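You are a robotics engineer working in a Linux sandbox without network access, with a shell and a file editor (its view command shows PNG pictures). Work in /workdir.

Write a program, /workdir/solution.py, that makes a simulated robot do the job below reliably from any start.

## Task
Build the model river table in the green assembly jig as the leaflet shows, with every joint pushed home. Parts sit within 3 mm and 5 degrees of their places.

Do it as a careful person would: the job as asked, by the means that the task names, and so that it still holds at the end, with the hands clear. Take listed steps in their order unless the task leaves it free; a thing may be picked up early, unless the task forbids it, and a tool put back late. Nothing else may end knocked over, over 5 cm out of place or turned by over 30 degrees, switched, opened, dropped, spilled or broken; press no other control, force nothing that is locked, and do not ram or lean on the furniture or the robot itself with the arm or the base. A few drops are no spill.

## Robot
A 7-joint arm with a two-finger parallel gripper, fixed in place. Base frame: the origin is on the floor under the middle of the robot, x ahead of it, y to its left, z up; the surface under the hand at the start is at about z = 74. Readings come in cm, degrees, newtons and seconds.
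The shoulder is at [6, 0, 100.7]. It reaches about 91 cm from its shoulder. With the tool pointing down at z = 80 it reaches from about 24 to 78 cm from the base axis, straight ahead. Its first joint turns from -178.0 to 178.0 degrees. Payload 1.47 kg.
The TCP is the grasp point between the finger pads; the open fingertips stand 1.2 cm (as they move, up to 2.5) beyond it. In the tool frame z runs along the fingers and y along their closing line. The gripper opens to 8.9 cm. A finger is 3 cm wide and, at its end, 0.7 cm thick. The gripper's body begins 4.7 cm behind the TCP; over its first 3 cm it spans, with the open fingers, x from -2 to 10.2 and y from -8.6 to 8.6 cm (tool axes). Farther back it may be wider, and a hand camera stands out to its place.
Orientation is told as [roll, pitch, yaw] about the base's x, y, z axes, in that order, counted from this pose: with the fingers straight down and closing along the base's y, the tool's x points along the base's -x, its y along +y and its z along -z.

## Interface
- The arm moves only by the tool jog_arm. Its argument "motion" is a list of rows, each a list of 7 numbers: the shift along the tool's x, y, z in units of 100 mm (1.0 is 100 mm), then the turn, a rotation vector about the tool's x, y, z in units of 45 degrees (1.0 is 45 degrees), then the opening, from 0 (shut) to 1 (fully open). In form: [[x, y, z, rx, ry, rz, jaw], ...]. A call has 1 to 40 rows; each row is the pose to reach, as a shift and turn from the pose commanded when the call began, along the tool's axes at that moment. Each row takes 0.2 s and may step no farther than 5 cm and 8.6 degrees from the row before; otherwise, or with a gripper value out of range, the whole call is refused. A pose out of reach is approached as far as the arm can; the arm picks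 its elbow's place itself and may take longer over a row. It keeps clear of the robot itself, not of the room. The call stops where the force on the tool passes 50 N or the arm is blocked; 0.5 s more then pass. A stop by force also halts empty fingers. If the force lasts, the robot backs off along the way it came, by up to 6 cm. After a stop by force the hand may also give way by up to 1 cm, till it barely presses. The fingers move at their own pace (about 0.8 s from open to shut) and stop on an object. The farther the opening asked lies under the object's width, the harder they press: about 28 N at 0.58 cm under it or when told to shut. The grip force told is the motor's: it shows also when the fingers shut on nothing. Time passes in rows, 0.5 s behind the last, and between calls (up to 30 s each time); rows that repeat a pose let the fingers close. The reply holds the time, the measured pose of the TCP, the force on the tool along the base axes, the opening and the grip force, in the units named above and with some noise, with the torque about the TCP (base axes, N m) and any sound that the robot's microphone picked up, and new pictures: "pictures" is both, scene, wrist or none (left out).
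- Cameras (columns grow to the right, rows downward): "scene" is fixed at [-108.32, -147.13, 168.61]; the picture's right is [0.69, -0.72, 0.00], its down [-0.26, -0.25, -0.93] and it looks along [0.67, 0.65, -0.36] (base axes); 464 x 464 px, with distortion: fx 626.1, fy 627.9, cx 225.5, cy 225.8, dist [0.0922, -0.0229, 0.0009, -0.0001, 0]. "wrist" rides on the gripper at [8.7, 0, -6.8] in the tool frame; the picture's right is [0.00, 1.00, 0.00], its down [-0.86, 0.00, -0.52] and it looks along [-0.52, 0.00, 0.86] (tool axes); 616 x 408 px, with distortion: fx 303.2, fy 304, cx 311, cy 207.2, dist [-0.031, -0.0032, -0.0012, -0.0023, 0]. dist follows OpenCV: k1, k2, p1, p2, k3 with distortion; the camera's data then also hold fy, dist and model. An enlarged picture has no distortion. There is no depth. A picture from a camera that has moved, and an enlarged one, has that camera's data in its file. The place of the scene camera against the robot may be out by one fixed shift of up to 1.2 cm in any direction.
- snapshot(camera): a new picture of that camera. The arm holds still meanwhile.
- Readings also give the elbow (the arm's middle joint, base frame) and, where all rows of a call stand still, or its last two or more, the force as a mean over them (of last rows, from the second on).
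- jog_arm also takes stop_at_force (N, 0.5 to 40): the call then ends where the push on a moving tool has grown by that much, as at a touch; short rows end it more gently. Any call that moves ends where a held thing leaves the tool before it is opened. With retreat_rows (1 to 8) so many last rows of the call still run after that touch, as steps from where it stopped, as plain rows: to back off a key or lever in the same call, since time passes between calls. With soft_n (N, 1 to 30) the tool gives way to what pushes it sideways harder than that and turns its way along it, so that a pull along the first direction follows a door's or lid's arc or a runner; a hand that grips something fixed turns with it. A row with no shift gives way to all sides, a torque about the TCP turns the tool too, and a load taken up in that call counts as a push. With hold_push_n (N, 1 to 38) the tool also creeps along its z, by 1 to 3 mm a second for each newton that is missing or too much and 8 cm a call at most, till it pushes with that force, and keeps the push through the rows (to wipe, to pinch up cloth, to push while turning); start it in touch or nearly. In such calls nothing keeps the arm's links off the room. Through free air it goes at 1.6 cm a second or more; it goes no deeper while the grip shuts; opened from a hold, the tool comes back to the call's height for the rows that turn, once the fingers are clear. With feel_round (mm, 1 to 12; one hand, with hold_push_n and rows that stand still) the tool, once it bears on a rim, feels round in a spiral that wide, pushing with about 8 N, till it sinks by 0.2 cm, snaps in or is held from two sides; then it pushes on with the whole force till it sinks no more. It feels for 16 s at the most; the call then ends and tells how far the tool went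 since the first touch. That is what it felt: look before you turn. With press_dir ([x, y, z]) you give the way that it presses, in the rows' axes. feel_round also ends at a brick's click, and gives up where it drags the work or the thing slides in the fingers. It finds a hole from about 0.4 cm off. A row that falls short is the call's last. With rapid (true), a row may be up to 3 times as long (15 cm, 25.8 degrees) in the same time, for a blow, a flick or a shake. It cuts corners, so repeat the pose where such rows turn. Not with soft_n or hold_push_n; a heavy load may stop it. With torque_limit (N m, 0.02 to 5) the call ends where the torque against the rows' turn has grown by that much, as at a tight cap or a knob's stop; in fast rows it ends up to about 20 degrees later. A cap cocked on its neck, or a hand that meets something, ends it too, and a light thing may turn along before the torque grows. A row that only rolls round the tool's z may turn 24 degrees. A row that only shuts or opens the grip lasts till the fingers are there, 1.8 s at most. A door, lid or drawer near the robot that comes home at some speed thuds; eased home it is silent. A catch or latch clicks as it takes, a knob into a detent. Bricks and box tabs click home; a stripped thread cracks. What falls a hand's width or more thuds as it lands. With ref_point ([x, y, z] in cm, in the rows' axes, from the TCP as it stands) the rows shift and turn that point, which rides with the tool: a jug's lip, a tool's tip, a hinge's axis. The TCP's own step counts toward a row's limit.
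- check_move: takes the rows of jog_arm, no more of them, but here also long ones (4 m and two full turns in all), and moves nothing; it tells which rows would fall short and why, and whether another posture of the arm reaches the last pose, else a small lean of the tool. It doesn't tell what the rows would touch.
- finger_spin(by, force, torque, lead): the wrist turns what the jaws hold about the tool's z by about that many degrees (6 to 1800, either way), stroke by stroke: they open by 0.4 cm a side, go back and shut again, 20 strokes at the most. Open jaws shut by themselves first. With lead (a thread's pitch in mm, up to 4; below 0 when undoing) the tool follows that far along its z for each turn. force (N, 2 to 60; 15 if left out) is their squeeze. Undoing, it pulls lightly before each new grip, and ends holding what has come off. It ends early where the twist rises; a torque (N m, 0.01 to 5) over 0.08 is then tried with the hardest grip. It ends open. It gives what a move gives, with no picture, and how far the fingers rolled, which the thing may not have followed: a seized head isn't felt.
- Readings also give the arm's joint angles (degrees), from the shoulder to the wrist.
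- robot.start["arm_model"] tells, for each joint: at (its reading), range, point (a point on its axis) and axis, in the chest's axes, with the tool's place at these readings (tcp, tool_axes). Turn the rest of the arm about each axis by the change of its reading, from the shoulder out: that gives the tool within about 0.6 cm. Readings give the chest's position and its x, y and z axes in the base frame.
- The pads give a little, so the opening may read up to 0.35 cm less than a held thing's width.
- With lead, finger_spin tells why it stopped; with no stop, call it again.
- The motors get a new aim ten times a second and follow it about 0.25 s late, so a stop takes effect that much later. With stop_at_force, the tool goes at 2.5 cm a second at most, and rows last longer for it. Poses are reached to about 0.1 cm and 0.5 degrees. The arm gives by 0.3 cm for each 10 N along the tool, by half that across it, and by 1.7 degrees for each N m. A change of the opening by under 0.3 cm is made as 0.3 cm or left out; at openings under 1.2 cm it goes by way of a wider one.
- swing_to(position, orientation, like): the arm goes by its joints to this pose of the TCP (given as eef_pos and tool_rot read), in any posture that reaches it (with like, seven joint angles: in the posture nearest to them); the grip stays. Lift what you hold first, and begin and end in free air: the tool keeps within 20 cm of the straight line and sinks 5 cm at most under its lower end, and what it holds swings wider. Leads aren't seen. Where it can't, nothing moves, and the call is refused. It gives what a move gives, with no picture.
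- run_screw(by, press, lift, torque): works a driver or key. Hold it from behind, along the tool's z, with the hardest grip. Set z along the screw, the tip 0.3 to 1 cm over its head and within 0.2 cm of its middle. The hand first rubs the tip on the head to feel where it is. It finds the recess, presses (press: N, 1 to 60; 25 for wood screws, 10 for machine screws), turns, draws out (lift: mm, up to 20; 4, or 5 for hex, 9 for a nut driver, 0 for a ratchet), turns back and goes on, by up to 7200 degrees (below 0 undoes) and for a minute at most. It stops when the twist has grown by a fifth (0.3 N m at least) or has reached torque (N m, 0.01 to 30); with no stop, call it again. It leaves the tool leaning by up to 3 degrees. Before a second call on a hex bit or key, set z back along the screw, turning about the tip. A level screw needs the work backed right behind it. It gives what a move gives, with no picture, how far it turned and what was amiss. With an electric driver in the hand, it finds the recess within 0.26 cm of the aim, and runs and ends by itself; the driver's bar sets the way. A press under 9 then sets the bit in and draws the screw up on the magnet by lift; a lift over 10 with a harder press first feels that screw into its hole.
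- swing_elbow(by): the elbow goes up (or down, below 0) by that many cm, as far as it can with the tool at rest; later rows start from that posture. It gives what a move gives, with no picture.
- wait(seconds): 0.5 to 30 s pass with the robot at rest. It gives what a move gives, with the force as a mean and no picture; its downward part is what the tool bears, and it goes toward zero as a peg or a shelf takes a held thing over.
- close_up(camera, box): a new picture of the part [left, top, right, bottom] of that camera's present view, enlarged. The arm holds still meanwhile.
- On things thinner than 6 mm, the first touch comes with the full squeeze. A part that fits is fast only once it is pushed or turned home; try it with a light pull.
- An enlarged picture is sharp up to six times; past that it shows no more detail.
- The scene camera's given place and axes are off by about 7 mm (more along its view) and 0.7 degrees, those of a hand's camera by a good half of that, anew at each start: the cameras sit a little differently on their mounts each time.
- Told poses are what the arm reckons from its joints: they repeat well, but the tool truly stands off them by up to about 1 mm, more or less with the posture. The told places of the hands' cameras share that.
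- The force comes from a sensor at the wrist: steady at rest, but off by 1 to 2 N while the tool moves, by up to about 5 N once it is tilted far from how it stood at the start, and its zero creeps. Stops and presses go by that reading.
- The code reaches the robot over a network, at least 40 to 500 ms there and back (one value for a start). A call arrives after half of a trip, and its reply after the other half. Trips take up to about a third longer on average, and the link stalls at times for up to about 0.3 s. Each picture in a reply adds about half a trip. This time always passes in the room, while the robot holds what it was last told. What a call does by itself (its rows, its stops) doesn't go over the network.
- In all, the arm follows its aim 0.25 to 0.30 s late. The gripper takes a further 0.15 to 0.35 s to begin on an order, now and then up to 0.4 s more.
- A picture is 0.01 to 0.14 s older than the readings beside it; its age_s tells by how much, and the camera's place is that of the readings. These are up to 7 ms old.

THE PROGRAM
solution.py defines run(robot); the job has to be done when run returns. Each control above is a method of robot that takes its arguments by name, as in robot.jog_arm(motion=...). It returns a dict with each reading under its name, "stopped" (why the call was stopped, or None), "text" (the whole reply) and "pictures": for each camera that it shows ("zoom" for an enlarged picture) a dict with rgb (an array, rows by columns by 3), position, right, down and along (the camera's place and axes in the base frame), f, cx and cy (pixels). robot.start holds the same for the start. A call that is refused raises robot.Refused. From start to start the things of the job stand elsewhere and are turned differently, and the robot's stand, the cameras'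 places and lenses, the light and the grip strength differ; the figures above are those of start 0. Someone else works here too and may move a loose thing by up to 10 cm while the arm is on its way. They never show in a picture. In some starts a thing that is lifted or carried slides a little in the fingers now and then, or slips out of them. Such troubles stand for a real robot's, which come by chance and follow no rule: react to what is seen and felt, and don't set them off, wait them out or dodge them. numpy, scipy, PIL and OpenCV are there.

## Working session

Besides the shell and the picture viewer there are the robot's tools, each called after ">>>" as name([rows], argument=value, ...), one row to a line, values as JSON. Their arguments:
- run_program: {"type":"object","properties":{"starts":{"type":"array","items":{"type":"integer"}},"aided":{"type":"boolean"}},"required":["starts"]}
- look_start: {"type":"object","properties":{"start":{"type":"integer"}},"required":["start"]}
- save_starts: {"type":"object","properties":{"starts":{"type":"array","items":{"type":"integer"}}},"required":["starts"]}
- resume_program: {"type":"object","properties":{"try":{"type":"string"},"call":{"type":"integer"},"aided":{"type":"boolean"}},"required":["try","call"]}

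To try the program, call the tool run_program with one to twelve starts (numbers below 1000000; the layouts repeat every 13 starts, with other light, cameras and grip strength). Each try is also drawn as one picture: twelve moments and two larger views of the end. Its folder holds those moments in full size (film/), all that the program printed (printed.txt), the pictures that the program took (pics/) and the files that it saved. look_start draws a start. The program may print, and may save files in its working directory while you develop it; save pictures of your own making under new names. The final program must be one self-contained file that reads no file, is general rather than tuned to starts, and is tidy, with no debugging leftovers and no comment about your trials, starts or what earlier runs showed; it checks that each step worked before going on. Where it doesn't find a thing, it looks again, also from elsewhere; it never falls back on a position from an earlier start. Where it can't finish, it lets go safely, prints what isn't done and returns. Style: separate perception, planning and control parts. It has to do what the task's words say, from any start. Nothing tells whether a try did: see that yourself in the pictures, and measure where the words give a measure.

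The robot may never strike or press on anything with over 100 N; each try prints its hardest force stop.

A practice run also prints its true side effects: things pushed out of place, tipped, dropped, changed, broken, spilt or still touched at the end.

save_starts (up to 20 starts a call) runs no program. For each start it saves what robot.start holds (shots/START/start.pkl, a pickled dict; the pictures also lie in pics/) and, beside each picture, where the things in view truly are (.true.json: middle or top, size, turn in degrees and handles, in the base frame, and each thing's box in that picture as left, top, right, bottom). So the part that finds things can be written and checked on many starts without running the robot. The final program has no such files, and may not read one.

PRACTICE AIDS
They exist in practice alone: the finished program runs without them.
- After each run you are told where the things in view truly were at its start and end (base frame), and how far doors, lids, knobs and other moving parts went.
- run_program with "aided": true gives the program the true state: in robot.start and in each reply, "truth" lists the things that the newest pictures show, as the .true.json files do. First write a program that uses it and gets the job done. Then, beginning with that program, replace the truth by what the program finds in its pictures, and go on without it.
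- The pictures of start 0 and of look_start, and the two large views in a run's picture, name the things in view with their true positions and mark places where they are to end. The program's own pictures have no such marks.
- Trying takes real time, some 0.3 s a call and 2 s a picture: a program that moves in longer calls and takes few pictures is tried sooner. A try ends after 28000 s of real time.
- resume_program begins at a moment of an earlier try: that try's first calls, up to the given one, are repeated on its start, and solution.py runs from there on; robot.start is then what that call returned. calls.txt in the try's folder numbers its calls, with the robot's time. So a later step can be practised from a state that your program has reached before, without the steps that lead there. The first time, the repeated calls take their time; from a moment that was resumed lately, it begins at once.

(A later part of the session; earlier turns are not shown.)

```bash
cd /workdir; cat src/20_vision.py src/25_detect.py src/30_locate.py
```

```text
# ======================================================================================
# Perception
# ======================================================================================

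class Shot:
    """One picture of the hand camera. `told` is its reported pose, `mount_error` the correction."""

    def __init__(self, picture, mount_error, gap, enlarged=False):
        u, _, vt = np.linalg.svd(np.c_[picture["right"], picture["down"], picture["along"]])
        self.told = make_pose(picture["position"], u @ vt)
        self.pose = self.told @ mount_error
        self.tool = self.told @ invert(CAMERA_MOUNT)
        self.rgb = np.asarray(picture["rgb"])
        self.focal = np.array([picture["f"], picture.get("fy", picture["f"])], float)
        self.middle = np.array([picture["cx"], picture["cy"]], float)
        self.distortion = picture.get("dist")
        self.enlarged = enlarged
        self.fingers = finger_boxes(gap).grown(0.08).at(self.tool)
        self._blurred = {}

    @property
    def eye(self):
        return self.pose[:3, 3]

    def project(self, points):
        """Pixel coordinates and depths of points."""
        local = (points - self.eye) @ self.pose[:3, :3]
        depth = np.maximum(local[..., 2], 1e-3)
        x, y = np.clip(local[..., 0] / depth, -1.6, 1.6), np.clip(local[..., 1] / depth, -1.6, 1.6)
        if self.distortion is not None:
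            k1, k2, p1, p2, k3 = self.distortion
            r2 = x * x + y * y
            gain = 1 + r2 * (k1 + r2 * (k2 + r2 * k3))
            x, y = (x * gain + 2 * p1 * x * y + p2 * (r2 + 2 * x * x),
                    y * gain + p1 * (r2 + 2 * y * y) + 2 * p2 * x * y)
        return np.stack([x, y], axis=-1) * self.focal + self.middle, depth

    def covers(self, pixels, border=3):
        height, width = self.rgb.shape[:2]
        return ((pixels > border) & (pixels < [width - 1 - border, height - 1 - border])).all(-1)

    def sees(self, points):
        seen = self.covers(self.project(points)[0])
        seen[seen] = ~self.fingers.hide(self.eye, points[seen])
        return seen

    def log_image(self, blur):
        blur = round(blur * 2) / 2
        if blur not in self._blurred:
            self._blurred[blur] = cv2.GaussianBlur(np.log(self.rgb.astype(np.float32) + 25), (0, 0), blur)
        return self._blurred[blur]

    def colours(self):
        """Log of red over green, of blue over green, and of green."""
        logs = np.log(cv2.GaussianBlur(self.rgb.astype(np.float32), (0, 0), 0.8) + 4)
        return np.dstack([logs[..., 0] - logs[..., 1], logs[..., 2] - logs[..., 1], logs[..., 1]])


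def sample(image, pixels):
    """Bilinear values of an image at an array of pixel coordinates."""
    grid = pixels.reshape(len(pixels), -1, 2).astype(np.float32)
    values = cv2.remap(image, grid, None, cv2.INTER_LINEAR, borderMode=cv2.BORDER_REPLICATE)
    return values.reshape(pixels.shape[:-1] + image.shape[2:])


class EdgeMatches(NamedTuple):
    """For each model edge point, the nearest steps in the picture across that edge."""
    points: np.ndarray
    offsets: np.ndarray         # cm, at the point's distance
    strengths: np.ndarray       # 0 to 1
    slopes: np.ndarray          # change of the offset with the six numbers of the pose
    pixel: np.ndarray           # cm per pixel


def match_edges(shape, pose, about, shot, visible, reach):
    points, tangents = shape.points[visible], shape.tangents[visible]
    pixels, depth = shot.project(carry(pose, points))
    ahead = shot.project(carry(pose, points + 0.01 * tangents))[0] - pixels
    pixel = depth / shot.focal[0]
    along = unit(ahead)
    across = along[:, ::-1] * [1, -1]
    step = np.maximum(0.7, reach / pixel / 16)
    image = shot.log_image(max(1.0, 0.8 * np.median(step)))
    grid = (pixels[:, None, None] + step[:, None, None, None]
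            * (np.arange(-18, 19)[:, None, None] * across[:, None, None] + 1.5 * np.arange(-2, 3)[:, None] * along[:, None, None]))
    values = sample(image, grid)
    profile = values.mean(2)
    rise = np.linalg.norm(profile[:, 2:] - profile[:, :-2], axis=2)
    drift = np.linalg.norm(values[:, 1:-1, 4] - values[:, 1:-1, 0], axis=2) / 3
    before, here, after = rise[:, :-2], rise[:, 1:-1], rise[:, 2:]
    contrast = np.maximum(here - 1.5 * drift[:, 1:-1] - 0.012, 0)
    strength = contrast / (contrast + 0.05) * (here >= before) * (here > after) * shot.covers(grid[:, 2:-2, 2], 1)
    place = np.arange(-16, 17) + np.clip(0.5 * (after - before) / (2 * here - before - after + 1e-9), -0.5, 0.5)
    best = np.argsort(-strength, axis=1)[:, :5]
    slopes = np.empty((len(points), 6))
    for k, nudge in enumerate(np.eye(6) * 0.01):
        moved = shot.project(carry(pose @ about @ pose_of(nudge) @ invert(about), points))[0]
        slopes[:, k] = ((moved - pixels) * across).sum(1) * pixel / 0.01
    usable = np.linalg.norm(ahead, axis=1) * pixel > 0.003
    offsets = np.take_along_axis(place, best, 1) * (step * pixel)[:, None]
    return EdgeMatches(points[usable], offsets[usable], np.take_along_axis(strength, best, 1)[usable],
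                       slopes[usable], pixel[usable])


@dataclass
class Fit:
    pose: np.ndarray
    support: float = 0.0        # the share of the visible edges that the pictures show
    weakest: float = 0.0        # the same for the edges that fix the pose's worst backed direction
    seen: float = 0.0           # cm of visible edge
    spread: np.ndarray = None   # standard deviations of the six numbers of the pose

    @property
    def sound(self):
        return self.support > 0.45 and self.weakest > 0.16


def visible_edges(shape, pose, shot, occluders):
    world = carry(pose, shape.points)
    visible = shot.sees(world)
    for other, other_pose in [(shape, pose)] + list(occluders):
        back = invert(other_pose)
        visible[visible] = ~other.hide(carry(back, shot.eye), carry(back, world[visible]))
    return visible


def align(matches, trust, prior, strayed, starts, widths):
    """The change of pose that lays most edge points on a step in the picture, and its certainty."""
    changes = np.array(starts)
    for width in widths:
        errors = matches.offsets - (changes @ matches.slopes.T)[..., None]
        likely = matches.strengths * np.exp(-0.5 * errors ** 2 / (width ** 2 + (0.6 * matches.pixel[:, None]) ** 2))
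        total = likely.sum(2) + 0.15
        normals = (matches.slopes.T * (trust * (1 - 0.15 / total))[:, None]) @ matches.slopes + prior
        pulls = (trust * (likely * errors).sum(2) / total) @ matches.slopes - (strayed + changes) @ prior
        changes = changes + np.linalg.solve(normals, pulls[..., None])[..., 0]
    merits = (np.log(total) @ (trust * (width ** 2 + (0.6 * matches.pixel) ** 2))
              - 0.5 * np.einsum("ki,ij,kj->k", strayed + changes, prior, strayed + changes))
    return changes[merits.argmax()], normals[merits.argmax()]


def fit_pose(shape, guess, shots, leeway, reach, occluders=(), about=None, start=None):
    """Lays the shape's edges on those of the pictures.

    `leeway` gives how far each of the six numbers of the pose may be off, in the frame `about`
    (by default at the shape's centre); `reach` how far an edge may lie from where the search starts.
    """
    about = shift(*shape.centre) if about is None else about
    pose, prior = guess if start is None else start, np.diag(1 / np.square(leeway))
    reaches = [reach]
    while reaches[-1] > 0.2:
        reaches.append(max(0.2, reaches[-1] / 2.5))
    for level in reaches + [0.08]:
        found = []
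        for shot in shots:
            visible = visible_edges(shape, pose, shot, occluders)
            if visible.sum() >= 8:
                found.append(match_edges(shape, pose, about, shot, visible, level))
        if not sum(len(matches.pixel) for matches in found):
            return Fit(guess, spread=np.array(leeway, float))
        matches = EdgeMatches(*(np.concatenate(column) for column in zip(*found)))
        strayed = twist_of(invert(guess @ about) @ pose @ about)
        trust = shape.spacing / (0.035 ** 2 + (0.6 * matches.pixel) ** 2)
        change, normal = align(matches, trust, prior, strayed, [np.zeros(6)], np.geomspace(0.6 * level, 0.15 * level, 12))
        if level == reaches[-1]:
            variances, directions = np.linalg.eigh(np.linalg.inv(matches.slopes.T @ matches.slopes / len(trust) / 0.04 ** 2 + prior))
            starts = change + RESTARTS @ (directions * np.sqrt(variances)).T
            change, normal = align(matches, trust, prior, strayed, starts, np.geomspace(0.03, 0.012, 8))
        pose = pose @ about @ pose_of(change) @ invert(about)
    close = np.abs(matches.offsets - (matches.slopes @ change)[:, None]) < np.maximum(0.03, 0.9 * matches.pixel[:, None])
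    shown = np.minimum((matches.strengths * close).max(1) / 0.4, 1)
    expected, confirmed = ((matches.slopes.T * (trust * weight)) @ matches.slopes + prior for weight in (1.0, shown))
    weakest = np.linalg.eigvals(np.linalg.solve(expected, confirmed)).real.min()
    return Fit(pose, shown.mean(), weakest, len(trust) * shape.spacing, np.sqrt(np.diag(np.linalg.inv(normal))))


RESTARTS = np.r_[np.zeros((1, 6)), 1.3 * np.eye(6), -1.3 * np.eye(6), 0.7 * np.random.default_rng(0).normal(size=(12, 6))]


# Each material's tint against the grey bench (log red/green, log blue/green), and its scatter.
TINTS = {"bench": (0.0, 0.0, 0.05), "green": (-0.10, -0.12, 0.045), "cherry": (0.39, -0.28, 0.09),
         "maple": (0.12, -0.18, 0.06), "oak": (0.15, -0.23, 0.06), "padauk": (0.66, -0.24, 0.14),
         "walnut": (0.25, -0.17, 0.075), "resin": (-0.42, 0.42, 0.33), "paper": (0.0, 0.0, 0.12)}


def bench_tint(shot):
    """The commonest nearly grey colour of a picture taken over the bench."""
    colours = shot.colours().reshape(-1, 3)
    tints = colours[(np.abs(colours[:, :2]) < 0.2).all(1) & (np.abs(colours[:, 2] - np.log(135)) < 0.3), :2]
    tint = np.median(tints, axis=0)
    for radius in (0.1, 0.05, 0.03):
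        tint = np.median(tints[np.linalg.norm(tints - tint, axis=1) < radius], axis=0)
    return tint


def likeness(shot, material, tint):
    """For each pixel, from 0 to 1, how much it looks like the material."""
    colours = shot.colours()
    *wanted, scatter = TINTS[material]
    score = np.exp(-(np.square(colours[..., :2] - tint - wanted).sum(2) / scatter ** 2) ** 2 / 8)
    if material == "paper":
        score = cv2.morphologyEx(score * np.clip((colours[..., 2] - np.log(120)) / 0.6, 0, 1), cv2.MORPH_CLOSE, np.ones((5, 5)))
    return score.astype(np.float32)


class PlanView:
    """Pictures laid onto level planes over a square of the bench."""
    CELL = 0.3

    def __init__(self, shots, tint, middle, half):
        self.shots, self.tint = shots, tint
        self.origin = np.asarray(middle[:2]) - half
        steps = np.arange(0, 2 * half, self.CELL)
        self.grid = np.stack(np.meshgrid(steps, steps), axis=-1) + self.origin

    def cells(self, points):
        return (points[..., :2] - self.origin) / self.CELL

    def layer(self, material, height):
        """The likeness to the material at this height, steep and near views counting most."""
        points = np.dstack([self.grid, np.full(self.grid.shape[:2], height)])
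        total, weights = np.zeros(points.shape[:2]), np.full(points.shape[:2], 1e-9)
        for shot in self.shots:
            coarse = points[::4, ::4]
            seen = shot.sees(coarse.reshape(-1, 3)).reshape(coarse.shape[:2])
            seen = np.kron(ndimage.binary_erosion(seen, border_value=1), np.ones((4, 4)))[:len(points), :len(points)]
            weight = seen * ((shot.eye[2] - height) / np.linalg.norm(points - shot.eye, axis=2)) ** 12
            total += weight * sample(likeness(shot, material, self.tint), shot.project(points)[0])
            weights += weight
        return (total / weights).astype(np.float32)

    @classmethod
    def outline(cls, pieces, half):
        """The pieces seen from above, in a square picture about their origin."""
        mask = np.zeros((2 * half + 1, 2 * half + 1), np.uint8)
        for piece in pieces:
            corners = np.round((piece[:, :2] / cls.CELL + half) * 16).astype(np.int32)
            cv2.fillConvexPoly(mask, cv2.convexHull(corners), 1, shift=4)
        return mask

    def matches(self, kind, rest, count):
        """The best places for a thing that lies in the pose `rest`, shifted and turned on the level."""
        shape = kind.shape
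        corners = carry(rest, shape.vertices)
        layer = self.layer(kind.material, min(corners[:, 2].max(), corners[:, 2].min() + 1.6))
        radius = np.linalg.norm(corners[:, :2], axis=1).max()
        half = int(radius / self.CELL) + 5
        best, best_angle = np.zeros_like(layer), np.zeros_like(layer)
        for angle in np.arange(0, 180 if kind.symmetric and rest[2, 2] > 0.9 else 360, min(10, 50 / radius)):
            inside = self.outline([carry(turn(z=angle) @ rest, piece) for piece in shape.pieces], half)
            ring = cv2.dilate(inside, np.ones((7, 7))) - cv2.dilate(inside, np.ones((3, 3)))
            score = cv2.filter2D(layer, -1, inside / inside.sum() - ring / ring.sum(), borderType=cv2.BORDER_CONSTANT)
            best_angle[score > best] = angle
            best = np.maximum(best, score)
        found = []
        while len(found) < count and best.max() > 0.25:
            row, column = np.unravel_index(best.argmax(), best.shape)
            found.append((best.max(), shift(*self.grid[row, column]) @ turn(z=best_angle[row, column]) @ rest))
            cv2.circle(best, (int(column), int(row)), int(max(2.0, 0.25 * radius) / self.CELL), 0, -1)
        return found


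def nearest_shots(shots, point, count):
    seeing = [shot for shot in shots if shot.sees(point[None])[0]]
    return sorted(seeing, key=lambda shot: np.linalg.norm(shot.eye - point))[:count]


# Leeways: how far a pose may be off along and about x, y and z; for a held part in the tool's axes.
ON_BENCH = (1.0, 1.0, 0.08, 0.1, 0.1, 6.0)
IN_SLOT = (0.5, 0.5, 0.05, 2.0, 2.0, 3.0)
IN_PLACE = (0.15, 0.15, 0.15, 1.5, 1.5, 1.5)
ASKEW = (0.5, 0.5, 0.5, 5.0, 5.0, 4.0)
FIRM_IN_HAND = (0.06, 0.06, 0.04, 0.3, 0.2, 1.0)
SUNK_IN_HAND = (0.06, 0.06, 0.6, 0.3, 0.2, 1.0)
LOOSE_IN_HAND = (0.5, 0.1, 0.5, 0.5, 5.0, 1.5)


@dataclass(eq=False)
class Thing:
    kind: Kind
    pose: np.ndarray
    step: "Step" = None         # once it is fitted: its step of the leaflet,
    seat: np.ndarray = None     # and the pose that the leaflet gives it
    lost: bool = False          # it has left the pose and has to be looked for

    @property
    def boxes(self):
        return self.kind.shape.boxes.at(self.pose)

    @property
    def middle(self):
        return carry(self.pose, self.kind.shape.centre)


def occluding(others, thing):
    """The shapes and poses of those near enough to hide some of the thing."""
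    return [(other.kind.shape, other.pose) for other in others if other is not thing and other.boxes.gap_to(thing.boxes, 12) < 12]


def refit(thing, shots, others, leeway, reach, about=None, guess=None):
    """Fits a thing first in the wide pictures, then in the enlarged ones."""
    shape, occluders, guess = thing.kind.shape, occluding(others, thing), thing.pose if guess is None else guess
    wide, enlarged = ([shot for shot in shots if shot.enlarged is which] for which in (False, True))
    rough = fit_pose(shape, guess, wide, leeway, reach, occluders, about)
    fine = fit_pose(shape, guess, enlarged, leeway, 0.2, occluders, about, rough.pose)
    return fine if fine.seen > 0.3 * rough.seen else rough


def clearly_better(fit, other):
    return other.support < 0.8 * fit.support or other.weakest < 0.65 * fit.weakest or (fit.sound and not other.sound)


def fit_held(thing, tool, shots, others):
    """A held part's pose: where it was in the fingers, unless the pictures show that it has sunk or swung."""
    about = invert(thing.pose) @ tool
    best = refit(thing, shots, others, FIRM_IN_HAND, 0.2, about)
    for leeway, reach in ((SUNK_IN_HAND, 0.8), (LOOSE_IN_HAND, 0.6)):
        fit = refit(thing, shots, others, leeway, reach, about)
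        best = fit if clearly_better(fit, best) else best
    if best.support < 0.55 or not best.sound:
        guesses = [tool @ shift(z=sunk) @ turn(y=swung) @ invert(about) for sunk in (0, 0.7, 1.4) for swung in (0, -5, 5, -11, 11, -20, 20)]
        fit = max((refit(thing, shots, others, LOOSE_IN_HAND, 0.6, about, guess) for guess in guesses), key=lambda fit: fit.support)
        best = fit if clearly_better(fit, best) else best
    return best


def fit_in_place(thing, shots, others):
    """A fitted part's pose: where it was left, unless the pictures show it higher up or askew."""
    best = refit(thing, shots, others, IN_PLACE, 0.5)
    guesses = [shift(z=height) @ thing.seat for height in np.arange(0, thing.step.entry + 0.5, 0.6)]
    if best.support > 0.75:
        return best
    fit = max((refit(thing, shots, others, ASKEW, 0.7, guess=guess) for guess in guesses), key=lambda fit: fit.support)
    return fit if clearly_better(fit, best) else best


def identify(plan, wanted, known, leeway=ON_BENCH):
    """Finds up to the wanted number of each kind on the bench, apart from the known things."""
    candidates = []
    for kind, count in wanted.items():
        rest = shift(z=BENCH - kind.shape.vertices[:, 2].min())
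        for score, pose in plan.matches(kind, rest, 3 * count + 6 * (kind.material == "cherry")):
            if not overlaps(Thing(kind, pose), known):
                fit = fit_pose(kind.shape, pose, nearest_shots(plan.shots, pose[:3, 3], 2), leeway, 0.9)
                candidates.append((score * fit.support, Thing(kind, fit.pose)))
    found = []
    for merit, thing in sorted(candidates, key=lambda candidate: -candidate[0]):
        missing = wanted[thing.kind] - sum(other.kind is thing.kind for other in found)
        if merit > 0.22 and missing and not overlaps(thing, found):
            found.append(thing)
    return found


def overlaps(thing, others):
    return any(thing.boxes.gap_to(other.boxes) < -0.7 for other in others)


def find_leaflet(plan, jig):
    """The leaflet stands behind the jig; its lower edge is where white paper meets the bench."""
    layer = plan.layer("paper", BENCH)
    half, best = int(26 / plan.CELL), (0.0, None)
    behind = carry(invert(jig), np.dstack([plan.grid, np.zeros(layer.shape)]))
    allowed = (behind[..., 1] > 6) & (behind[..., 1] < 35) & (np.abs(behind[..., 0]) < 30)
    for angle in heading(jig[:3, 0]) + np.arange(-30, 31, 2):
        def patch(*corners):
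            mask = plan.outline([carry(turn(z=angle), box_corners(*corners))], half)
            return mask / mask.sum()
        kernel = (patch((-21, 0, 0), (21, 1.5, 0)) - 0.8 * patch((-21, -2, 0), (21, -0.3, 0))
                  - 0.1 * (patch((-24, 0, 0), (-21.5, 1.5, 0)) + patch((21.5, 0, 0), (24, 1.5, 0))))
        score = cv2.filter2D(layer, -1, kernel) * allowed
        cell = np.unravel_index(score.argmax(), score.shape)
        if score[cell] > best[0]:
            best = (score[cell], shift(*plan.grid[cell], BENCH) @ turn(z=angle))
    return [Thing(LEAFLET, best[1])] if best[0] > 0.2 else []


def find_clutter(plan, things):
    """Small boxes over whatever is neither bare bench nor one of the things."""
    grid = plan.grid[::4, ::4]
    points = np.c_[grid.reshape(-1, 2), np.full(grid[..., 0].size, BENCH)]
    known = Boxes.joined(thing.boxes for thing in things).grown(1.0)
    bare, looks = np.zeros(len(points)), np.zeros(len(points))
    for shot in plan.shots:
        seen = shot.sees(points)
        seen[seen] = ~known.hide(shot.eye, points[seen])
        bare[seen] += sample(likeness(shot, "bench", plan.tint), shot.project(points[seen])[0])
        looks[seen] += 1
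    odd = ndimage.binary_opening((bare < 0.3 * looks).reshape(grid.shape[:2]), np.ones((2, 2)))
    return Boxes.spanning([[point - (0.6, 0.6, 0), point + (0.6, 0.6, 2)] for point in points[odd.ravel()]])


HOLDER_SLOTS = [(LEG, -7.5, 90), (LEG, -2.5, 90), (WEDGE, 2.8, 0), (WEDGE, 7.2, 0)]


def holder_contents(shots, holder, tint):
    """The legs and wedges that stand in the slotted block; the red wedges tell its two ends apart."""
    def redness(pose):
        tops = carry(pose, [(x, 0, z) for kind, x, _ in HOLDER_SLOTS if kind is WEDGE for z in (3.0, 4.0, 5.0)])
        return sum(sample(likeness(shot, "padauk", tint), shot.project(tops)[0][None]).sum()
                   for shot in nearest_shots(shots, holder.middle, 3))
    holder.pose = max(holder.pose, holder.pose @ turn(z=180), key=redness)
    return [Thing(kind, holder.pose @ shift(x, 0, 0.8) @ turn(z=angle)) for kind, x, angle in HOLDER_SLOTS]


def screw_cross(shot, expected, tint):
    """The pixel at the middle of the cross in the screw head near the expected point, or None."""
    pixel, depth = shot.project(expected)
    radius = 0.35 * shot.focal[0] / depth
    colours = shot.colours()
    metal = ndimage.binary_fill_holes(colours[..., 0] - tint[0] > -0.05)
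    labels, _ = ndimage.label(ndimage.binary_opening(metal, iterations=max(1, int(0.15 * radius))))
    areas = np.bincount(labels.ravel()) / (np.pi * radius ** 2)
    heads = [labels == label for label in np.nonzero((areas > 0.4) & (areas < 1.8))[0] if label]
    heads = [head for head in heads if np.linalg.norm(ndimage.center_of_mass(head)[::-1] - pixel) < 4 * radius]
    if len(heads) != 1:
        return None
    brush = cv2.getStructuringElement(cv2.MORPH_ELLIPSE, (int(0.6 * radius) | 1,) * 2)
    grooves = cv2.morphologyEx(colours[..., 2], cv2.MORPH_BLACKHAT, brush)
    grooves *= ndimage.binary_erosion(heads[0], iterations=max(1, int(0.15 * radius)))
    if grooves.max() < 0.3:
        return None
    return np.array(ndimage.center_of_mass(np.clip((grooves / grooves.max() - 0.3) / 0.3, 0, 1))[::-1])


def calibrate(sightings, jig):
    """The error of the camera's mount and the jig's pose, from (shot, screw, pixel) sightings."""
    def misses(unknowns):
        mount_error, screws = pose_of(unknowns[:6]), carry(jig @ pose_of(unknowns[6:]), JIG_SCREWS)
        errors = []
        for shot, screw, pixel in sightings:
            local = carry(invert(shot.told @ mount_error), screws[screw])
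            errors.append(local[:2] - local[2] * (pixel - shot.middle) / shot.focal)
        return np.array(errors)
    leeway = np.array([0.5, 0.5, 0.5, 0.7, 0.7, 0.7, 2, 2, 0.3, 0.2, 0.2, 5])
    unknowns = np.zeros(12)
    for scale in (0.1, 0.015):
        unknowns = least_squares(lambda x: np.r_[misses(x).ravel(), 0.01 * x / leeway], unknowns, loss="cauchy", f_scale=scale).x
    return pose_of(unknowns[:6]), jig @ pose_of(unknowns[6:]), np.linalg.norm(misses(unknowns), axis=1)
```

```bash
cd /workdir; cat src/40_kinematics.py src/45_plan.py
```

```text
# ======================================================================================
# Planning
# ======================================================================================

class Kinematics:
    """The arm's joints, with the elbow kept straight above the line to the hand."""
    STRAIGHTEST_ELBOW = 36

    def __init__(self, start):
        model = start["arm_model"]
        chest = make_pose(start["chest position"], np.transpose(start["chest axes"]))
        self.reference, self.limits = np.array(model["at"]), np.array(model["range"])
        self.points, self.axes = carry(chest, model["point"]), unit(np.array(model["axis"]) @ chest[:3, :3].T)
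        self.tool = chest @ make_pose(model["tcp"], np.transpose(model["tool_axes"]))
        self.shoulder = self.points[1]
        self.wrist = carry(invert(self.tool), self.points[5])
        self.stretch = np.linalg.norm(np.diff(self.points[[1, 3, 5]], axis=0), axis=1).sum()

    def forward(self, joints):
        """The tool's pose, and a point on and the direction of each joint's axis."""
        rotation, offset, points, axes = np.eye(3), np.zeros(3), [], []
        for point, axis, angle in zip(self.points, self.axes, np.radians(joints - self.reference)):
            points.append(rotation @ point + offset)
            axes.append(rotation @ axis)
            rotation = rotation @ cv2.Rodrigues(axis * angle)[0]
            offset = points[-1] - rotation @ point
        return make_pose(offset, rotation) @ self.tool, np.array(points), np.array(axes)

    def polar(self, pose):
        """Distance from and direction about the shoulder's upright axis."""
        out = pose[:2, 3] - self.shoulder[:2]
        return np.linalg.norm(out), heading(out)

    def posture(self, pose):
        """Joint angles that reach the pose with room to spare at each joint, or None."""
        if np.linalg.norm(carry(pose, (0, 0, self.wrist[2])) - self.shoulder) > self.stretch + np.linalg.norm(self.wrist[:2]):
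            return None
        azimuth = self.polar(pose)[1]
        joints = np.array([azimuth, 10, 0, 100, 0, 70, wrap(azimuth + 90 - heading(-pose[:3, 1]))])
        for _ in range(40):
            reached, points, axes = self.forward(joints)
            error = np.r_[(pose[:3, 3] - reached[:3, 3]) / 30, cv2.Rodrigues(pose[:3, :3] @ reached[:3, :3].T)[0].ravel()]
            if np.linalg.norm(error) < 5e-4:
                joints[6] = wrap(joints[6])
                spare = np.array([5, 5, 5, 5, 5, 5, 15])
                inside = (joints > self.limits[:, 0] + spare) & (joints < self.limits[:, 1] - spare)
                return joints if inside.all() and joints[3] > self.STRAIGHTEST_ELBOW else None
            jacobian = np.r_[np.cross(axes, reached[:3, 3] - points).T / 30, axes.T]
            jacobian[:, 2] = 0
            step = jacobian.T @ np.linalg.solve(jacobian @ jacobian.T + 1e-4 * np.eye(6), error)
            joints = joints + np.degrees(step) * min(1, 0.4 / np.abs(step).max())
        return None

    def forearm(self, joints):
        _, points, axes = self.forward(joints)
        elbow, wrist = points[3], points[5]
        along = unit(wrist - elbow)
        side = unit(np.cross(along, np.cross(axes[3], along)))
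        return Boxes((elbow + wrist) / 2, np.c_[along, side, np.cross(along, side)],
                     (np.linalg.norm(wrist - elbow) / 2 + 5, 6.5, 6))


@dataclass(frozen=True, eq=False)
class Step:
    """One part's place in the jig's frame: x to the right, y away from the robot."""
    kind: Kind
    seat: np.ndarray
    support: Kind               # what it is joined to
    joints: list                # where, in its own frame
    pads: list                  # points of its top on which it can be pressed home
    entry: float                # the height over its seat at which it meets its support
    way: tuple = (0, 0, 1)      # the line along which it goes in, in the jig's frame
    overtravel: float = 0.2     # how far it is sent past its seat, to push it home
    push: float = 8.0           # with this force at the most


def leaflet_steps():
    def pair(kind, seat, *rest, way=(0, 0, 1), **more):
        return [Step(kind, turn(z=half) @ seat, *rest, carry(turn(z=half), way), **more) for half in (0, 180)]

    def across(height):
        return shift(TRESTLE, 0, height) @ turn(z=90)

    def ends(x, z=0.0, y=0.0):
        return [(-x, y, z), (x, y, z)]
    return (pair(FOOT, across(0.0), JIG, ends(6), ends(3.2, 2.6), 0.6)
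            + [Step(RAIL, shift(z=0.5), FOOT, ends(TRESTLE, 0.7), ends(TRESTLE, 2.05), 2.1)]
            + pair(LEG, across(1.25), FOOT, ends(2.1, 1.35), ends(2.1, 11.38), 1.35)
            + [Step(STRETCHER, shift(z=5.55), LEG, ends(TRESTLE), ends(5.5, 2.2), 7.05)]
            + pair(WEDGE, shift(10.6, 0, 4.6) @ turn(y=3.85), STRETCHER, ends(0.7, 3.1), [(0, 0, 5.2)], 3.15,
                   way=(0.09, 0, 1), overtravel=0.1)
            + pair(BEARER, across(11.1), LEG, ends(2.1), ends(2.1, 1.6), 1.5)
            + pair(WALNUT, shift(0, DOWEL, 12.7), BEARER, ends(TRESTLE), ends(TRESTLE, 1.6, -2.4), 1.6, overtravel=0.05, push=4.0)
            + [Step(RIVER, shift(z=12.7), WALNUT, ends(10, y=2.5) + ends(10, y=-2.5), ends(TRESTLE, 1.6), 1.6, overtravel=0.0)])


class World:
    """What is known of the things on the bench."""

    def __init__(self):
        self.steps = leaflet_steps()
        self.things = []
        self.jig = None
        self.room = Boxes.spanning([[(-200, -200, 0), (200, 200, BENCH)]])
        self.clutter = Boxes.spanning([])
        self.area = None        # the outline within which the bench is known to be

    def parts(self):
        return [thing for thing in self.things if any(step.kind is thing.kind for step in self.steps)]

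    def loose(self, kind):
        return [thing for thing in self.things if thing.kind is kind and thing.seat is None]

    def fitted(self):
        return [thing for step in self.steps for thing in self.things if thing.step is step]

    def open_steps(self):
        return [step for step in self.steps if all(thing.step is not step for thing in self.things)]

    def others(self, *left_out):
        return [thing for thing in self.things if thing not in left_out and not thing.lost]

    def obstacles(self, *left_out):
        return Boxes.joined([self.room] + [thing.boxes.grown(0.5 * (thing.kind is LEAFLET)) for thing in self.others(*left_out)])

    def without(self, things):
        world = copy.copy(self)
        world.things = [thing for thing in self.things if thing not in things]
        return world

    def last_step(self, kind):
        return [step for step in self.open_steps() if step.kind is kind][-1]

    def before_fitting(self, thing):
        """The world as it will be if this part is the last of its kind to be fitted."""
        world, steps = self.without([]), self.open_steps()
        for step in steps[:steps.index(self.last_step(thing.kind))]:
            part, seat = next(other for other in world.loose(step.kind) if other is not thing), self.seats(step)[0]
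            world.things[world.things.index(part)] = Thing(step.kind, seat, step, seat)
        return world

    def loosen(self, thing):
        """A fitted part has left its seat: it is loose again, and so are the parts that went on after it."""
        fitted = self.fitted()
        for other in fitted[fitted.index(thing):]:
            if other is thing or other.kind is not thing.kind:
                other.step = other.seat = None

    def find_seated(self):
        """A loose part that already sits in the seat of a step that is due, with that step and seat."""
        steps = self.open_steps()
        for step in (step for step in steps if step.kind is steps[0].kind):
            for thing, seat in itertools.product(self.loose(step.kind), self.seats(step)):
                if is_home(Thing(thing.kind, thing.pose, step, seat)):
                    return thing, step, seat
        return None

    def set_bounds(self):
        """The bench is there between the things; behind the last of them may be a wall."""
        corners = np.concatenate([thing.boxes.corners() for thing in self.others()])
        self.area = ConvexHull(corners[:, :2]).equations
        back = carry(invert(self.jig.pose), corners)[:, 1].max() + 2
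        self.room = Boxes.joined([self.room, Boxes.spanning([[(-200, back, -1), (200, back + 50, 150)]]).at(self.jig.pose)])

    def on_bench(self, points):
        return (points[..., :2] @ self.area[:, :2].T + self.area[:, 2] < 0).all(-1)

    def leeway(self, thing):
        """How freely a loose part may lie."""
        if thing.kind in (LEG, WEDGE) and thing.pose[2, 2] > 0.9:
            return IN_SLOT
        return ON_BENCH if abs(thing.boxes.corners()[:, 2].min() - BENCH) < 0.2 and np.abs(thing.pose[2, :3]).max() > 0.9998 else ASKEW

    def seats(self, step):
        """The poses in which the step's part sits right."""
        return [self.jig.pose @ step.seat @ turn(z=half) for half in (0, 180)[:1 + step.kind.symmetric]]

    def supports(self, step):
        """For each joint of the step, the fitted thing that takes it."""
        fitted = [thing for thing in self.things if thing.kind is step.support and thing.seat is not None]
        return [min(fitted, key=lambda thing: np.linalg.norm(thing.middle - point))
                for point in carry(self.jig.pose @ step.seat, step.joints)]

    def target(self, step, seat, height=0.0):
        """The pose this high over the seat, shifted and turned on the level to suit where the supports are."""
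        lift = shift(*self.jig.pose[:3, :3] @ step.way * height)
        drawn = carry(lift @ self.jig.pose @ step.seat, step.joints)
        actual = np.array([carry(thing.pose @ invert(thing.seat), point) for thing, point in zip(self.supports(step), drawn)])
        a, b = (points[:, :2] - points[:, :2].mean(0) for points in (drawn, actual))
        angle = heading([(a * b).sum(), (a[:, 0] * b[:, 1] - a[:, 1] * b[:, 0]).sum()])
        return shift(*actual.mean(0)[:2]) @ turn(z=angle) @ shift(*-drawn.mean(0)[:2]) @ lift @ seat

    def way_in(self, step, seat, lowest):
        """The part's poses from over its joint down to the height `lowest`.

        The stretcher's shoulders go between the legs one after the other, so that they can spread them.
        """
        turns = [(step.entry + 1.0, 0, 0), (step.entry + 0.35, 0, 0)]
        if step.kind is STRETCHER:
            turns[1:] = [(6.2, -0.2, 2), (5.35, -0.2, 2), (5.35, 0.15, 2), (4.8, 0.15, 2), (4.3, 0, 0)]
        return [self.target(step, seat, height) @ shift(x=along) @ turn(y=pitch) for height, along, pitch in turns + [(lowest, 0, 0)]]


def misfit(thing):
    """How far a fitted part is from its seat: at its middle, in height at its worst joint, and in angle."""
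    joints = carry(thing.pose, thing.step.joints) - carry(thing.seat, thing.step.joints)
    return (np.linalg.norm(thing.middle - carry(thing.seat, thing.kind.shape.centre)), joints[:, 2].max(),
            difference(thing.seat, thing.pose)[1])


def is_home(thing):
    distance, height, angle = misfit(thing)
    return distance < 0.28 + 0.12 * (thing.kind is WEDGE) and height < 0.22 and angle < 4


def stands_proud(thing):
    """Whether a fitted part is in its joint, but not all the way down."""
    _, height, angle = misfit(thing)
    return 0.15 < height < thing.step.entry - 0.2 and angle < 12


def is_missing(fit):
    """Whether the pictures had a good view of a part's place and did not show it there."""
    return fit.seen > 8 and fit.support < 0.35


class Grip(NamedTuple):
    cost: float
    tool: np.ndarray                    # the tool's pose in the part's frame
    width: float
    settling: np.ndarray = np.eye(4)    # how the part moves, in its own frame, as the fingers shut


def pinch(x, y, tip, width, yaw, lean=0.0):
    """The tool's pose with the fingers about (x, y), their lowest corner at the height `tip`."""
    raised = tip + 1.55 * abs(np.sin(np.radians(lean)))
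    return shift(x, y, raised) @ turn(z=yaw) @ turn(y=lean) @ FINGERS_DOWN @ shift(z=-fingertip(width))


def walnut_span(x):
    """The middle and the width of a walnut half between the fingers at x."""
    width = 2.2 + DOWEL - 0.05 - RIVER_BANK(x + np.linspace(-1.5, 1.5, 7)).min()
    return 2.2 - width / 2, width


def grips(kind):
    """The ways to hold a part for fitting it, the best first. At yaw 0 the camera is towards -x."""
    found = []

    def add(places, tips, width, yaws, leans=(0,), y=0.0, cost=0):
        for (i, x), (j, tip), yaw, lean in itertools.product(enumerate(places), enumerate(tips), yaws, leans):
            along = x * np.sign(np.cos(np.radians(yaw))) if kind.symmetric else x
            found.append(Grip(cost + i + j + abs(lean) / 5, pinch(along, y, tip, width, yaw, lean), width))
    if kind is FOOT:
        add((0, -2, 2), (0.7, 1.1), 2.6, (0, 180))
    elif kind is RAIL:
        add((-3.5, -2, 0, 2, 3.5), (0.5, 1.05), 1.6, (0, 180))
    elif kind is LEG:
        add((0,), (9.98,), 5.6, (90, 270), (0, -8, 8, -14, 14))
    elif kind is STRETCHER:
        add((-2.5, 0, 2.5), (0.6, 1.05), 2.4, (0, 180))
    elif kind is WEDGE:
        add((-1.05, 1.05), (3.6,), 0.7, (0, 180), (0, -8, 8, -15, 15))
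    elif kind is BEARER:
        add((0, -2, 2), (0.25, 0.6, 1.03), 2.6, (0, 180))
    elif kind is WALNUT:
        for x, cost in ((2.8, 0), (-6.0, 2)):
            middle, width = walnut_span(x)
            add((x,), (0.25, 0.6, 1.03), width, (180, 0), y=middle, cost=cost)
    elif kind is RIVER:
        add((0,), (0.7, 1.03), 4.26, (11, 191))
    return sorted(found, key=lambda grip: grip.cost)


def release_height(step, tool, width):
    """How far over its seat a part has to be let go, because the fingers can't follow it."""
    return 1.75 - (tool[2, 3] - fingertip(width)) if step.kind is RIVER else 0.0


class Handle(NamedTuple):
    """A place between two opposite faces of a part; the frame's y runs across them."""
    frame: np.ndarray
    width: float
    height: float


def handles(kind):
    def bar(places, width, height):
        return [Handle(shift(x, 0, height / 2), width, height) for x in places]
    if kind is FOOT:
        return bar((0, -2.2, 2.2), 2.6, 2.6) + bar((-4.4, 4.4), 2.6, 2.2)
    if kind is RAIL:
        return bar((0, -3.5, 3.5, -6.5, 6.5), 1.6, 2.05)
    if kind is STRETCHER:
        return bar((0, -3.5, 3.5, -7, 7), 2.4, 2.2)
    if kind is BEARER:
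        return bar((0, -2.5, 2.5, -5, 5), 2.6, 1.6)
    if kind is WALNUT:
        return [Handle(shift(x, walnut_span(x)[0], 0.8), walnut_span(x)[1], 1.6) for x in (2.8, -6, 6)]
    if kind is RIVER:
        return [Handle(shift(z=0.8) @ turn(z=11), 4.26, 1.6)]
    return []


def clasps(thing):
    """Ways to take a part only to move it, however askew the hand has to come; the least askew first."""
    middle = thing.middle
    found = [grip for grip in grips(thing.kind) if (thing.pose @ grip.tool)[2, 2] < -0.9 and not handles(thing.kind)]
    for handle in handles(thing.kind):
        frame = thing.pose @ handle.frame
        across = frame[:3, 1]
        if abs(across[2]) > 0.6:
            continue
        level = turn(z=heading(across) - 90) @ turn(x=np.degrees(np.arcsin(across[2])))
        top = frame[2, 3] + abs(frame[2, 2]) * handle.height / 2 + abs(frame[2, 0]) * 0.8
        lever = np.linalg.norm((frame[:3, 3] - middle)[:2])
        for half, skew, roll, lean in itertools.product((0, 180), (0, -12, 12, -24, 24, -36, 36), (0, -8, 8, -16, 16),
                                                        (0, -12, 12, -22, 22, -32, 32, -42, 42)):
            attitude = turn(z=skew) @ level @ turn(z=half) @ turn(x=roll) @ turn(y=lean)
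            corners = carry(attitude, [[(x, y * handle.width / 2, 0) for x in (-1.55, 1.55)] for y in (-1, 1)])
            contact = carry(attitude, (np.clip(lean / 20, -1, 1), 0, 0))
            squared = shift(*frame[:3, 3]) @ turn(z=skew) @ shift(*-frame[:3, 3]) @ thing.pose
            for rank, depth in enumerate((1.9, 1.3, 1.0, 0.75)):
                tip = np.r_[(frame[:3, 3] - contact)[:2], top - depth - corners[..., 2].min(1).max()]
                tool = shift(*tip) @ attitude @ FINGERS_DOWN @ shift(z=-fingertip(handle.width))
                cost = abs(lean) / 15 + abs(skew) / 10 + abs(roll) / 5 + lever / 3 + rank
                found.append(Grip(cost, invert(thing.pose) @ tool, handle.width, invert(thing.pose) @ squared))
    return sorted(found, key=lambda grip: grip.cost)


def view_pose(point, distance, yaw, pitch):
    """The tool's pose from which the camera has the point a little above the picture's middle."""
    attitude = turn(z=yaw) @ turn(y=pitch) @ FINGERS_DOWN
    seen = carry(attitude @ CAMERA_MOUNT, distance * unit(np.array([0, -0.08, 1])))
    return shift(*(point - seen)) @ attitude


def backed(tool, distance):
    return tool @ shift(z=-distance)


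class Planner:
    """Checks poses and ways for reach and for room."""
    LOW_THINGS = Boxes.spanning([[(-200, -200, 0), (200, 200, BENCH + 2.5)]])

    def __init__(self, kinematics, world):
        self.kinematics, self.world = kinematics, world

    def room(self, tool, gap, obstacles, load=None, joints=None):
        """The least gap between the obstacles and the arm with its load; below 0 if out of reach."""
        joints = self.kinematics.posture(tool) if joints is None else joints
        if joints is None:
            return -10.0
        carried = Boxes.joined([hand_boxes(gap)] + ([load] if load else []))
        return Boxes.joined([carried.at(tool), self.kinematics.forearm(joints)]).gap_to(obstacles)

    def opening(self, tool, width, obstacles, slacks, margin=0.08):
        """The widest opening with which the hand can come down to the pose, or leave it; or None."""
        if self.room(tool, width, obstacles) < margin:
            return None
        for slack in slacks:
            gap = min(FULL_GAP, width + 2 * slack)
            if all(self.room(backed(tool, back), gap, obstacles) > margin for back in (0, 2, 4)):
                return gap
        return None

    def raised(self, tool, height, inward=0.0):
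        """The pose at that height, drawn towards the shoulder as far as asked or as the reach needs."""
        radius, azimuth = self.kinematics.polar(tool)
        for pull in np.r_[inward + np.array([0, 1, 2, 4, 7, 11, 16]), -2, -4]:
            pose = turn(z=azimuth) @ shift(x=-min(pull, max(radius - 28, 0))) @ turn(z=-azimuth) @ tool
            pose[2, 3] = max(height, tool[2, 3])
            joints = self.kinematics.posture(pose)
            if joints is not None:
                return pose, joints
        return None

    def route(self, start, goal, gap, obstacles, load=None, step=3.0):
        """Poses up from the start and across as low as there is room for, and poses down to the goal."""
        def clear(poses, margin):
            return all(self.room(pose, gap, obstacles, load) >= margin for pose in poses)
        margins = [min(0.5, self.room(pose, gap, obstacles, load) - 0.1) for pose in (start, goal)]
        lowest, underneath = min(start[2, 3], goal[2, 3]), Boxes.joined([obstacles, self.LOW_THINGS])
        for rise, inward in itertools.product((0, 2, 4, 7, 10, 14, 19, 25, 32, 40), (0, 8, 18)):
            first, second = (self.raised(pose, lowest + rise, inward) for pose in (start, goal))
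            if first is None or second is None:
                continue
            across = self.sweep(first[1], second[1], step)
            if (all(self.room(pose, gap, underneath, load, joints) >= 1.5 for pose, joints in across[::-1])
                    and clear(between(start, first[0], 1.0), margins[0]) and clear(between(goal, second[0], 1.0), margins[1])):
                return (between(start, first[0], step) + [pose for pose, _ in across[1:-1]] + [second[0]],
                        between(second[0], goal, step))
        return None

    def sweep(self, first, second, step):
        """Poses and joints on the even way between two postures, no step longer than asked."""
        count = int(np.abs(second - first).max() / 7) + 2
        while True:
            postures = np.linspace(first, second, count)
            poses = [self.kinematics.forward(joints)[0] for joints in postures]
            longest = np.max([np.divide(difference(a, b), (step, 7.5)) for a, b in zip(poses, poses[1:])])
            if longest <= 1:
                return list(zip(poses, postures))
            count = int(count * longest) + 1

    def viewpoint(self, point, distance, pitch, facing):
        """A view pose with room, looking as nearly as can be along the heading `facing`; or None."""
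        obstacles = self.world.obstacles()
        for farther, offset in itertools.product((1, 1.3), (0, 20, -20, 45, -45, 70, -70)):
            pose = view_pose(point, distance * farther, facing + offset, pitch)
            if self.room(pose, FULL_GAP, obstacles) > 1.5:
                return pose
        return None

    def choose_grip(self, thing, step, pose=None):
        """A grip, its opening, and the seat, that leave room both where the part lies and where it goes."""
        obstacles, pose = self.world.obstacles(thing), thing.pose if pose is None else pose
        for grip in grips(thing.kind):
            tool = pose @ grip.tool
            opening = tool[2, 2] < -0.6 and self.opening(tool, grip.width, obstacles, (0.8, 0.5, 0.25))
            seats = [seat for seat in self.world.seats(step) if opening and self.can_fit(step, seat, grip.tool, grip.width, obstacles)]
            if seats:
                return grip, opening, min(seats, key=lambda seat: abs(self.kinematics.posture(seat @ grip.tool)[6]))
        return None

    def can_fit(self, step, seat, tool, width, obstacles, margin=0.08):
        """Whether a part can be taken to its seat and let go, with the tool at this pose in the part's frame."""
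        last = shift(z=release_height(step, tool, width)) @ seat @ tool
        return (self.opening(last, width, obstacles, (0.3,), margin) is not None
                and self.room(shift(z=step.entry + 2) @ seat @ tool, width, obstacles) > margin)

    def choose_clasp(self, thing):
        """A grip and its opening by which a part can be moved."""
        obstacles = self.world.obstacles(thing)
        neighbours = Boxes.joined(other.boxes for other in self.world.others(thing))
        for grip in clasps(thing):
            tool = thing.pose @ grip.tool
            if finger_boxes(grip.width).at(tool).corners()[:, 2].min() < BENCH + 0.15:
                continue
            if self.room(tool, grip.width, obstacles) < 0.2:
                continue
            if thing.kind.shape.boxes.at(thing.pose @ grip.settling).gap_to(neighbours) < min(0.3, thing.boxes.gap_to(neighbours) - 0.01):
                continue
            free = [gap for gap in np.arange(grip.width, FULL_GAP, 0.2) if hand_boxes(gap).at(tool).gap_to(thing.boxes) > 0.05]
            opening = free and self.opening(tool, free[0], obstacles, (0.6, 0.3))
            if opening and self.room(backed(tool, 6), opening, obstacles) > 0.3:
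                return grip, opening
        return None

    def can_take(self, thing):
        return bool(self.choose_grip(thing, self.world.last_step(thing.kind)) or self.choose_clasp(thing))

    def within(self, world):
        return Planner(self.kinematics, world)

    def hemmed_in(self):
        """A part beside the jig that can be moved now, but could not be taken once the table has grown."""
        world = self.world
        for thing in world.parts():
            if thing.seat is None and thing.boxes.gap_to(world.jig.boxes, 20) < 20:
                if not self.within(world.before_fitting(thing)).can_take(thing) and self.choose_clasp(thing):
                    return thing
        return None

    def in_the_way(self, thing):
        """A loose part that can be moved and that, alone or with others nearer, keeps the hand from this one."""
        near = sorted((other for other in self.world.parts() if other.seat is None and other is not thing),
                      key=lambda other: other.boxes.gap_to(thing.boxes, 30))[:5]
        for count in range(1, len(near) + 1):
            if self.within(self.world.without(near[:count])).can_take(thing):
                return next((other for other in near[:count][::-1] if self.choose_clasp(other)), None)
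        return None

    def choose_spot(self, thing, hold, width, away_from=()):
        """A free place for the held part, where it can be taken for its step."""
        lying = resting(thing.pose)
        world, obstacles, shoulder = self.world, self.world.obstacles(thing), self.kinematics.shoulder[:2]
        later, step = self.within(world.before_fitting(thing)), world.last_step(thing.kind)
        around = Boxes.joined([world.clutter] + [other.boxes for other in world.others(thing)]
                              + [other.boxes.grown(20) for other in away_from])
        grid = np.array(list(itertools.product(np.arange(-65, 66, 2.5), repeat=2))) + shoulder
        radii = np.linalg.norm(grid - shoulder, axis=1)
        grid = grid[world.on_bench(grid) & (radii > 30) & (radii < 64)]
        middle = carry(lying, thing.kind.shape.centre)[:2]
        grid = grid[np.argsort(np.linalg.norm(grid - middle, axis=1))]
        margins = [margin for margin in (10, 6) if thing.kind is LEG] + [3.0, 1.5]
        for margin, point, angle in itertools.product(margins, grid, (0, 30, -30, 60, -60, 90, -90, 135, -135, 180)):
            pose = shift(*point) @ turn(z=angle) @ shift(*-middle) @ lying
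            boxes = thing.kind.shape.boxes.at(pose)
            if (world.on_bench(boxes.corners()).all() and boxes.gap_to(around, margin) >= margin
                    and self.opening(pose @ invert(hold), width, obstacles, (0.8,))
                    and later.choose_grip(thing, step, pose)):
                return pose
        return None

    def choose_press(self, thing, point):
        """The pose in which the shut fingers touch a fitted part at this point of its top; or None."""
        obstacles, base = self.world.obstacles(thing), heading(thing.pose[:3, 0])
        for offset, lean, yaw in itertools.product((0, -0.6, 0.6, -1.2, 1.2, -1.7, 1.7), (0, -6, 6), (0, 180, 90, 270)):
            tool = shift(*point) @ turn(z=base + yaw) @ pinch(offset, 0, 0, 0, 0, lean)
            if all(self.room(shift(z=height) @ tool, 0, obstacles) > 0.03 for height in (0.1, 1.5, 3, 5)):
                return tool
        return None


def resting(pose):
    """The pose of a part that stands upright on the bench, at the place and heading of the given one."""
    return shift(*pose[:2, 3], BENCH) @ turn(z=heading(pose[:3, 0]))
```

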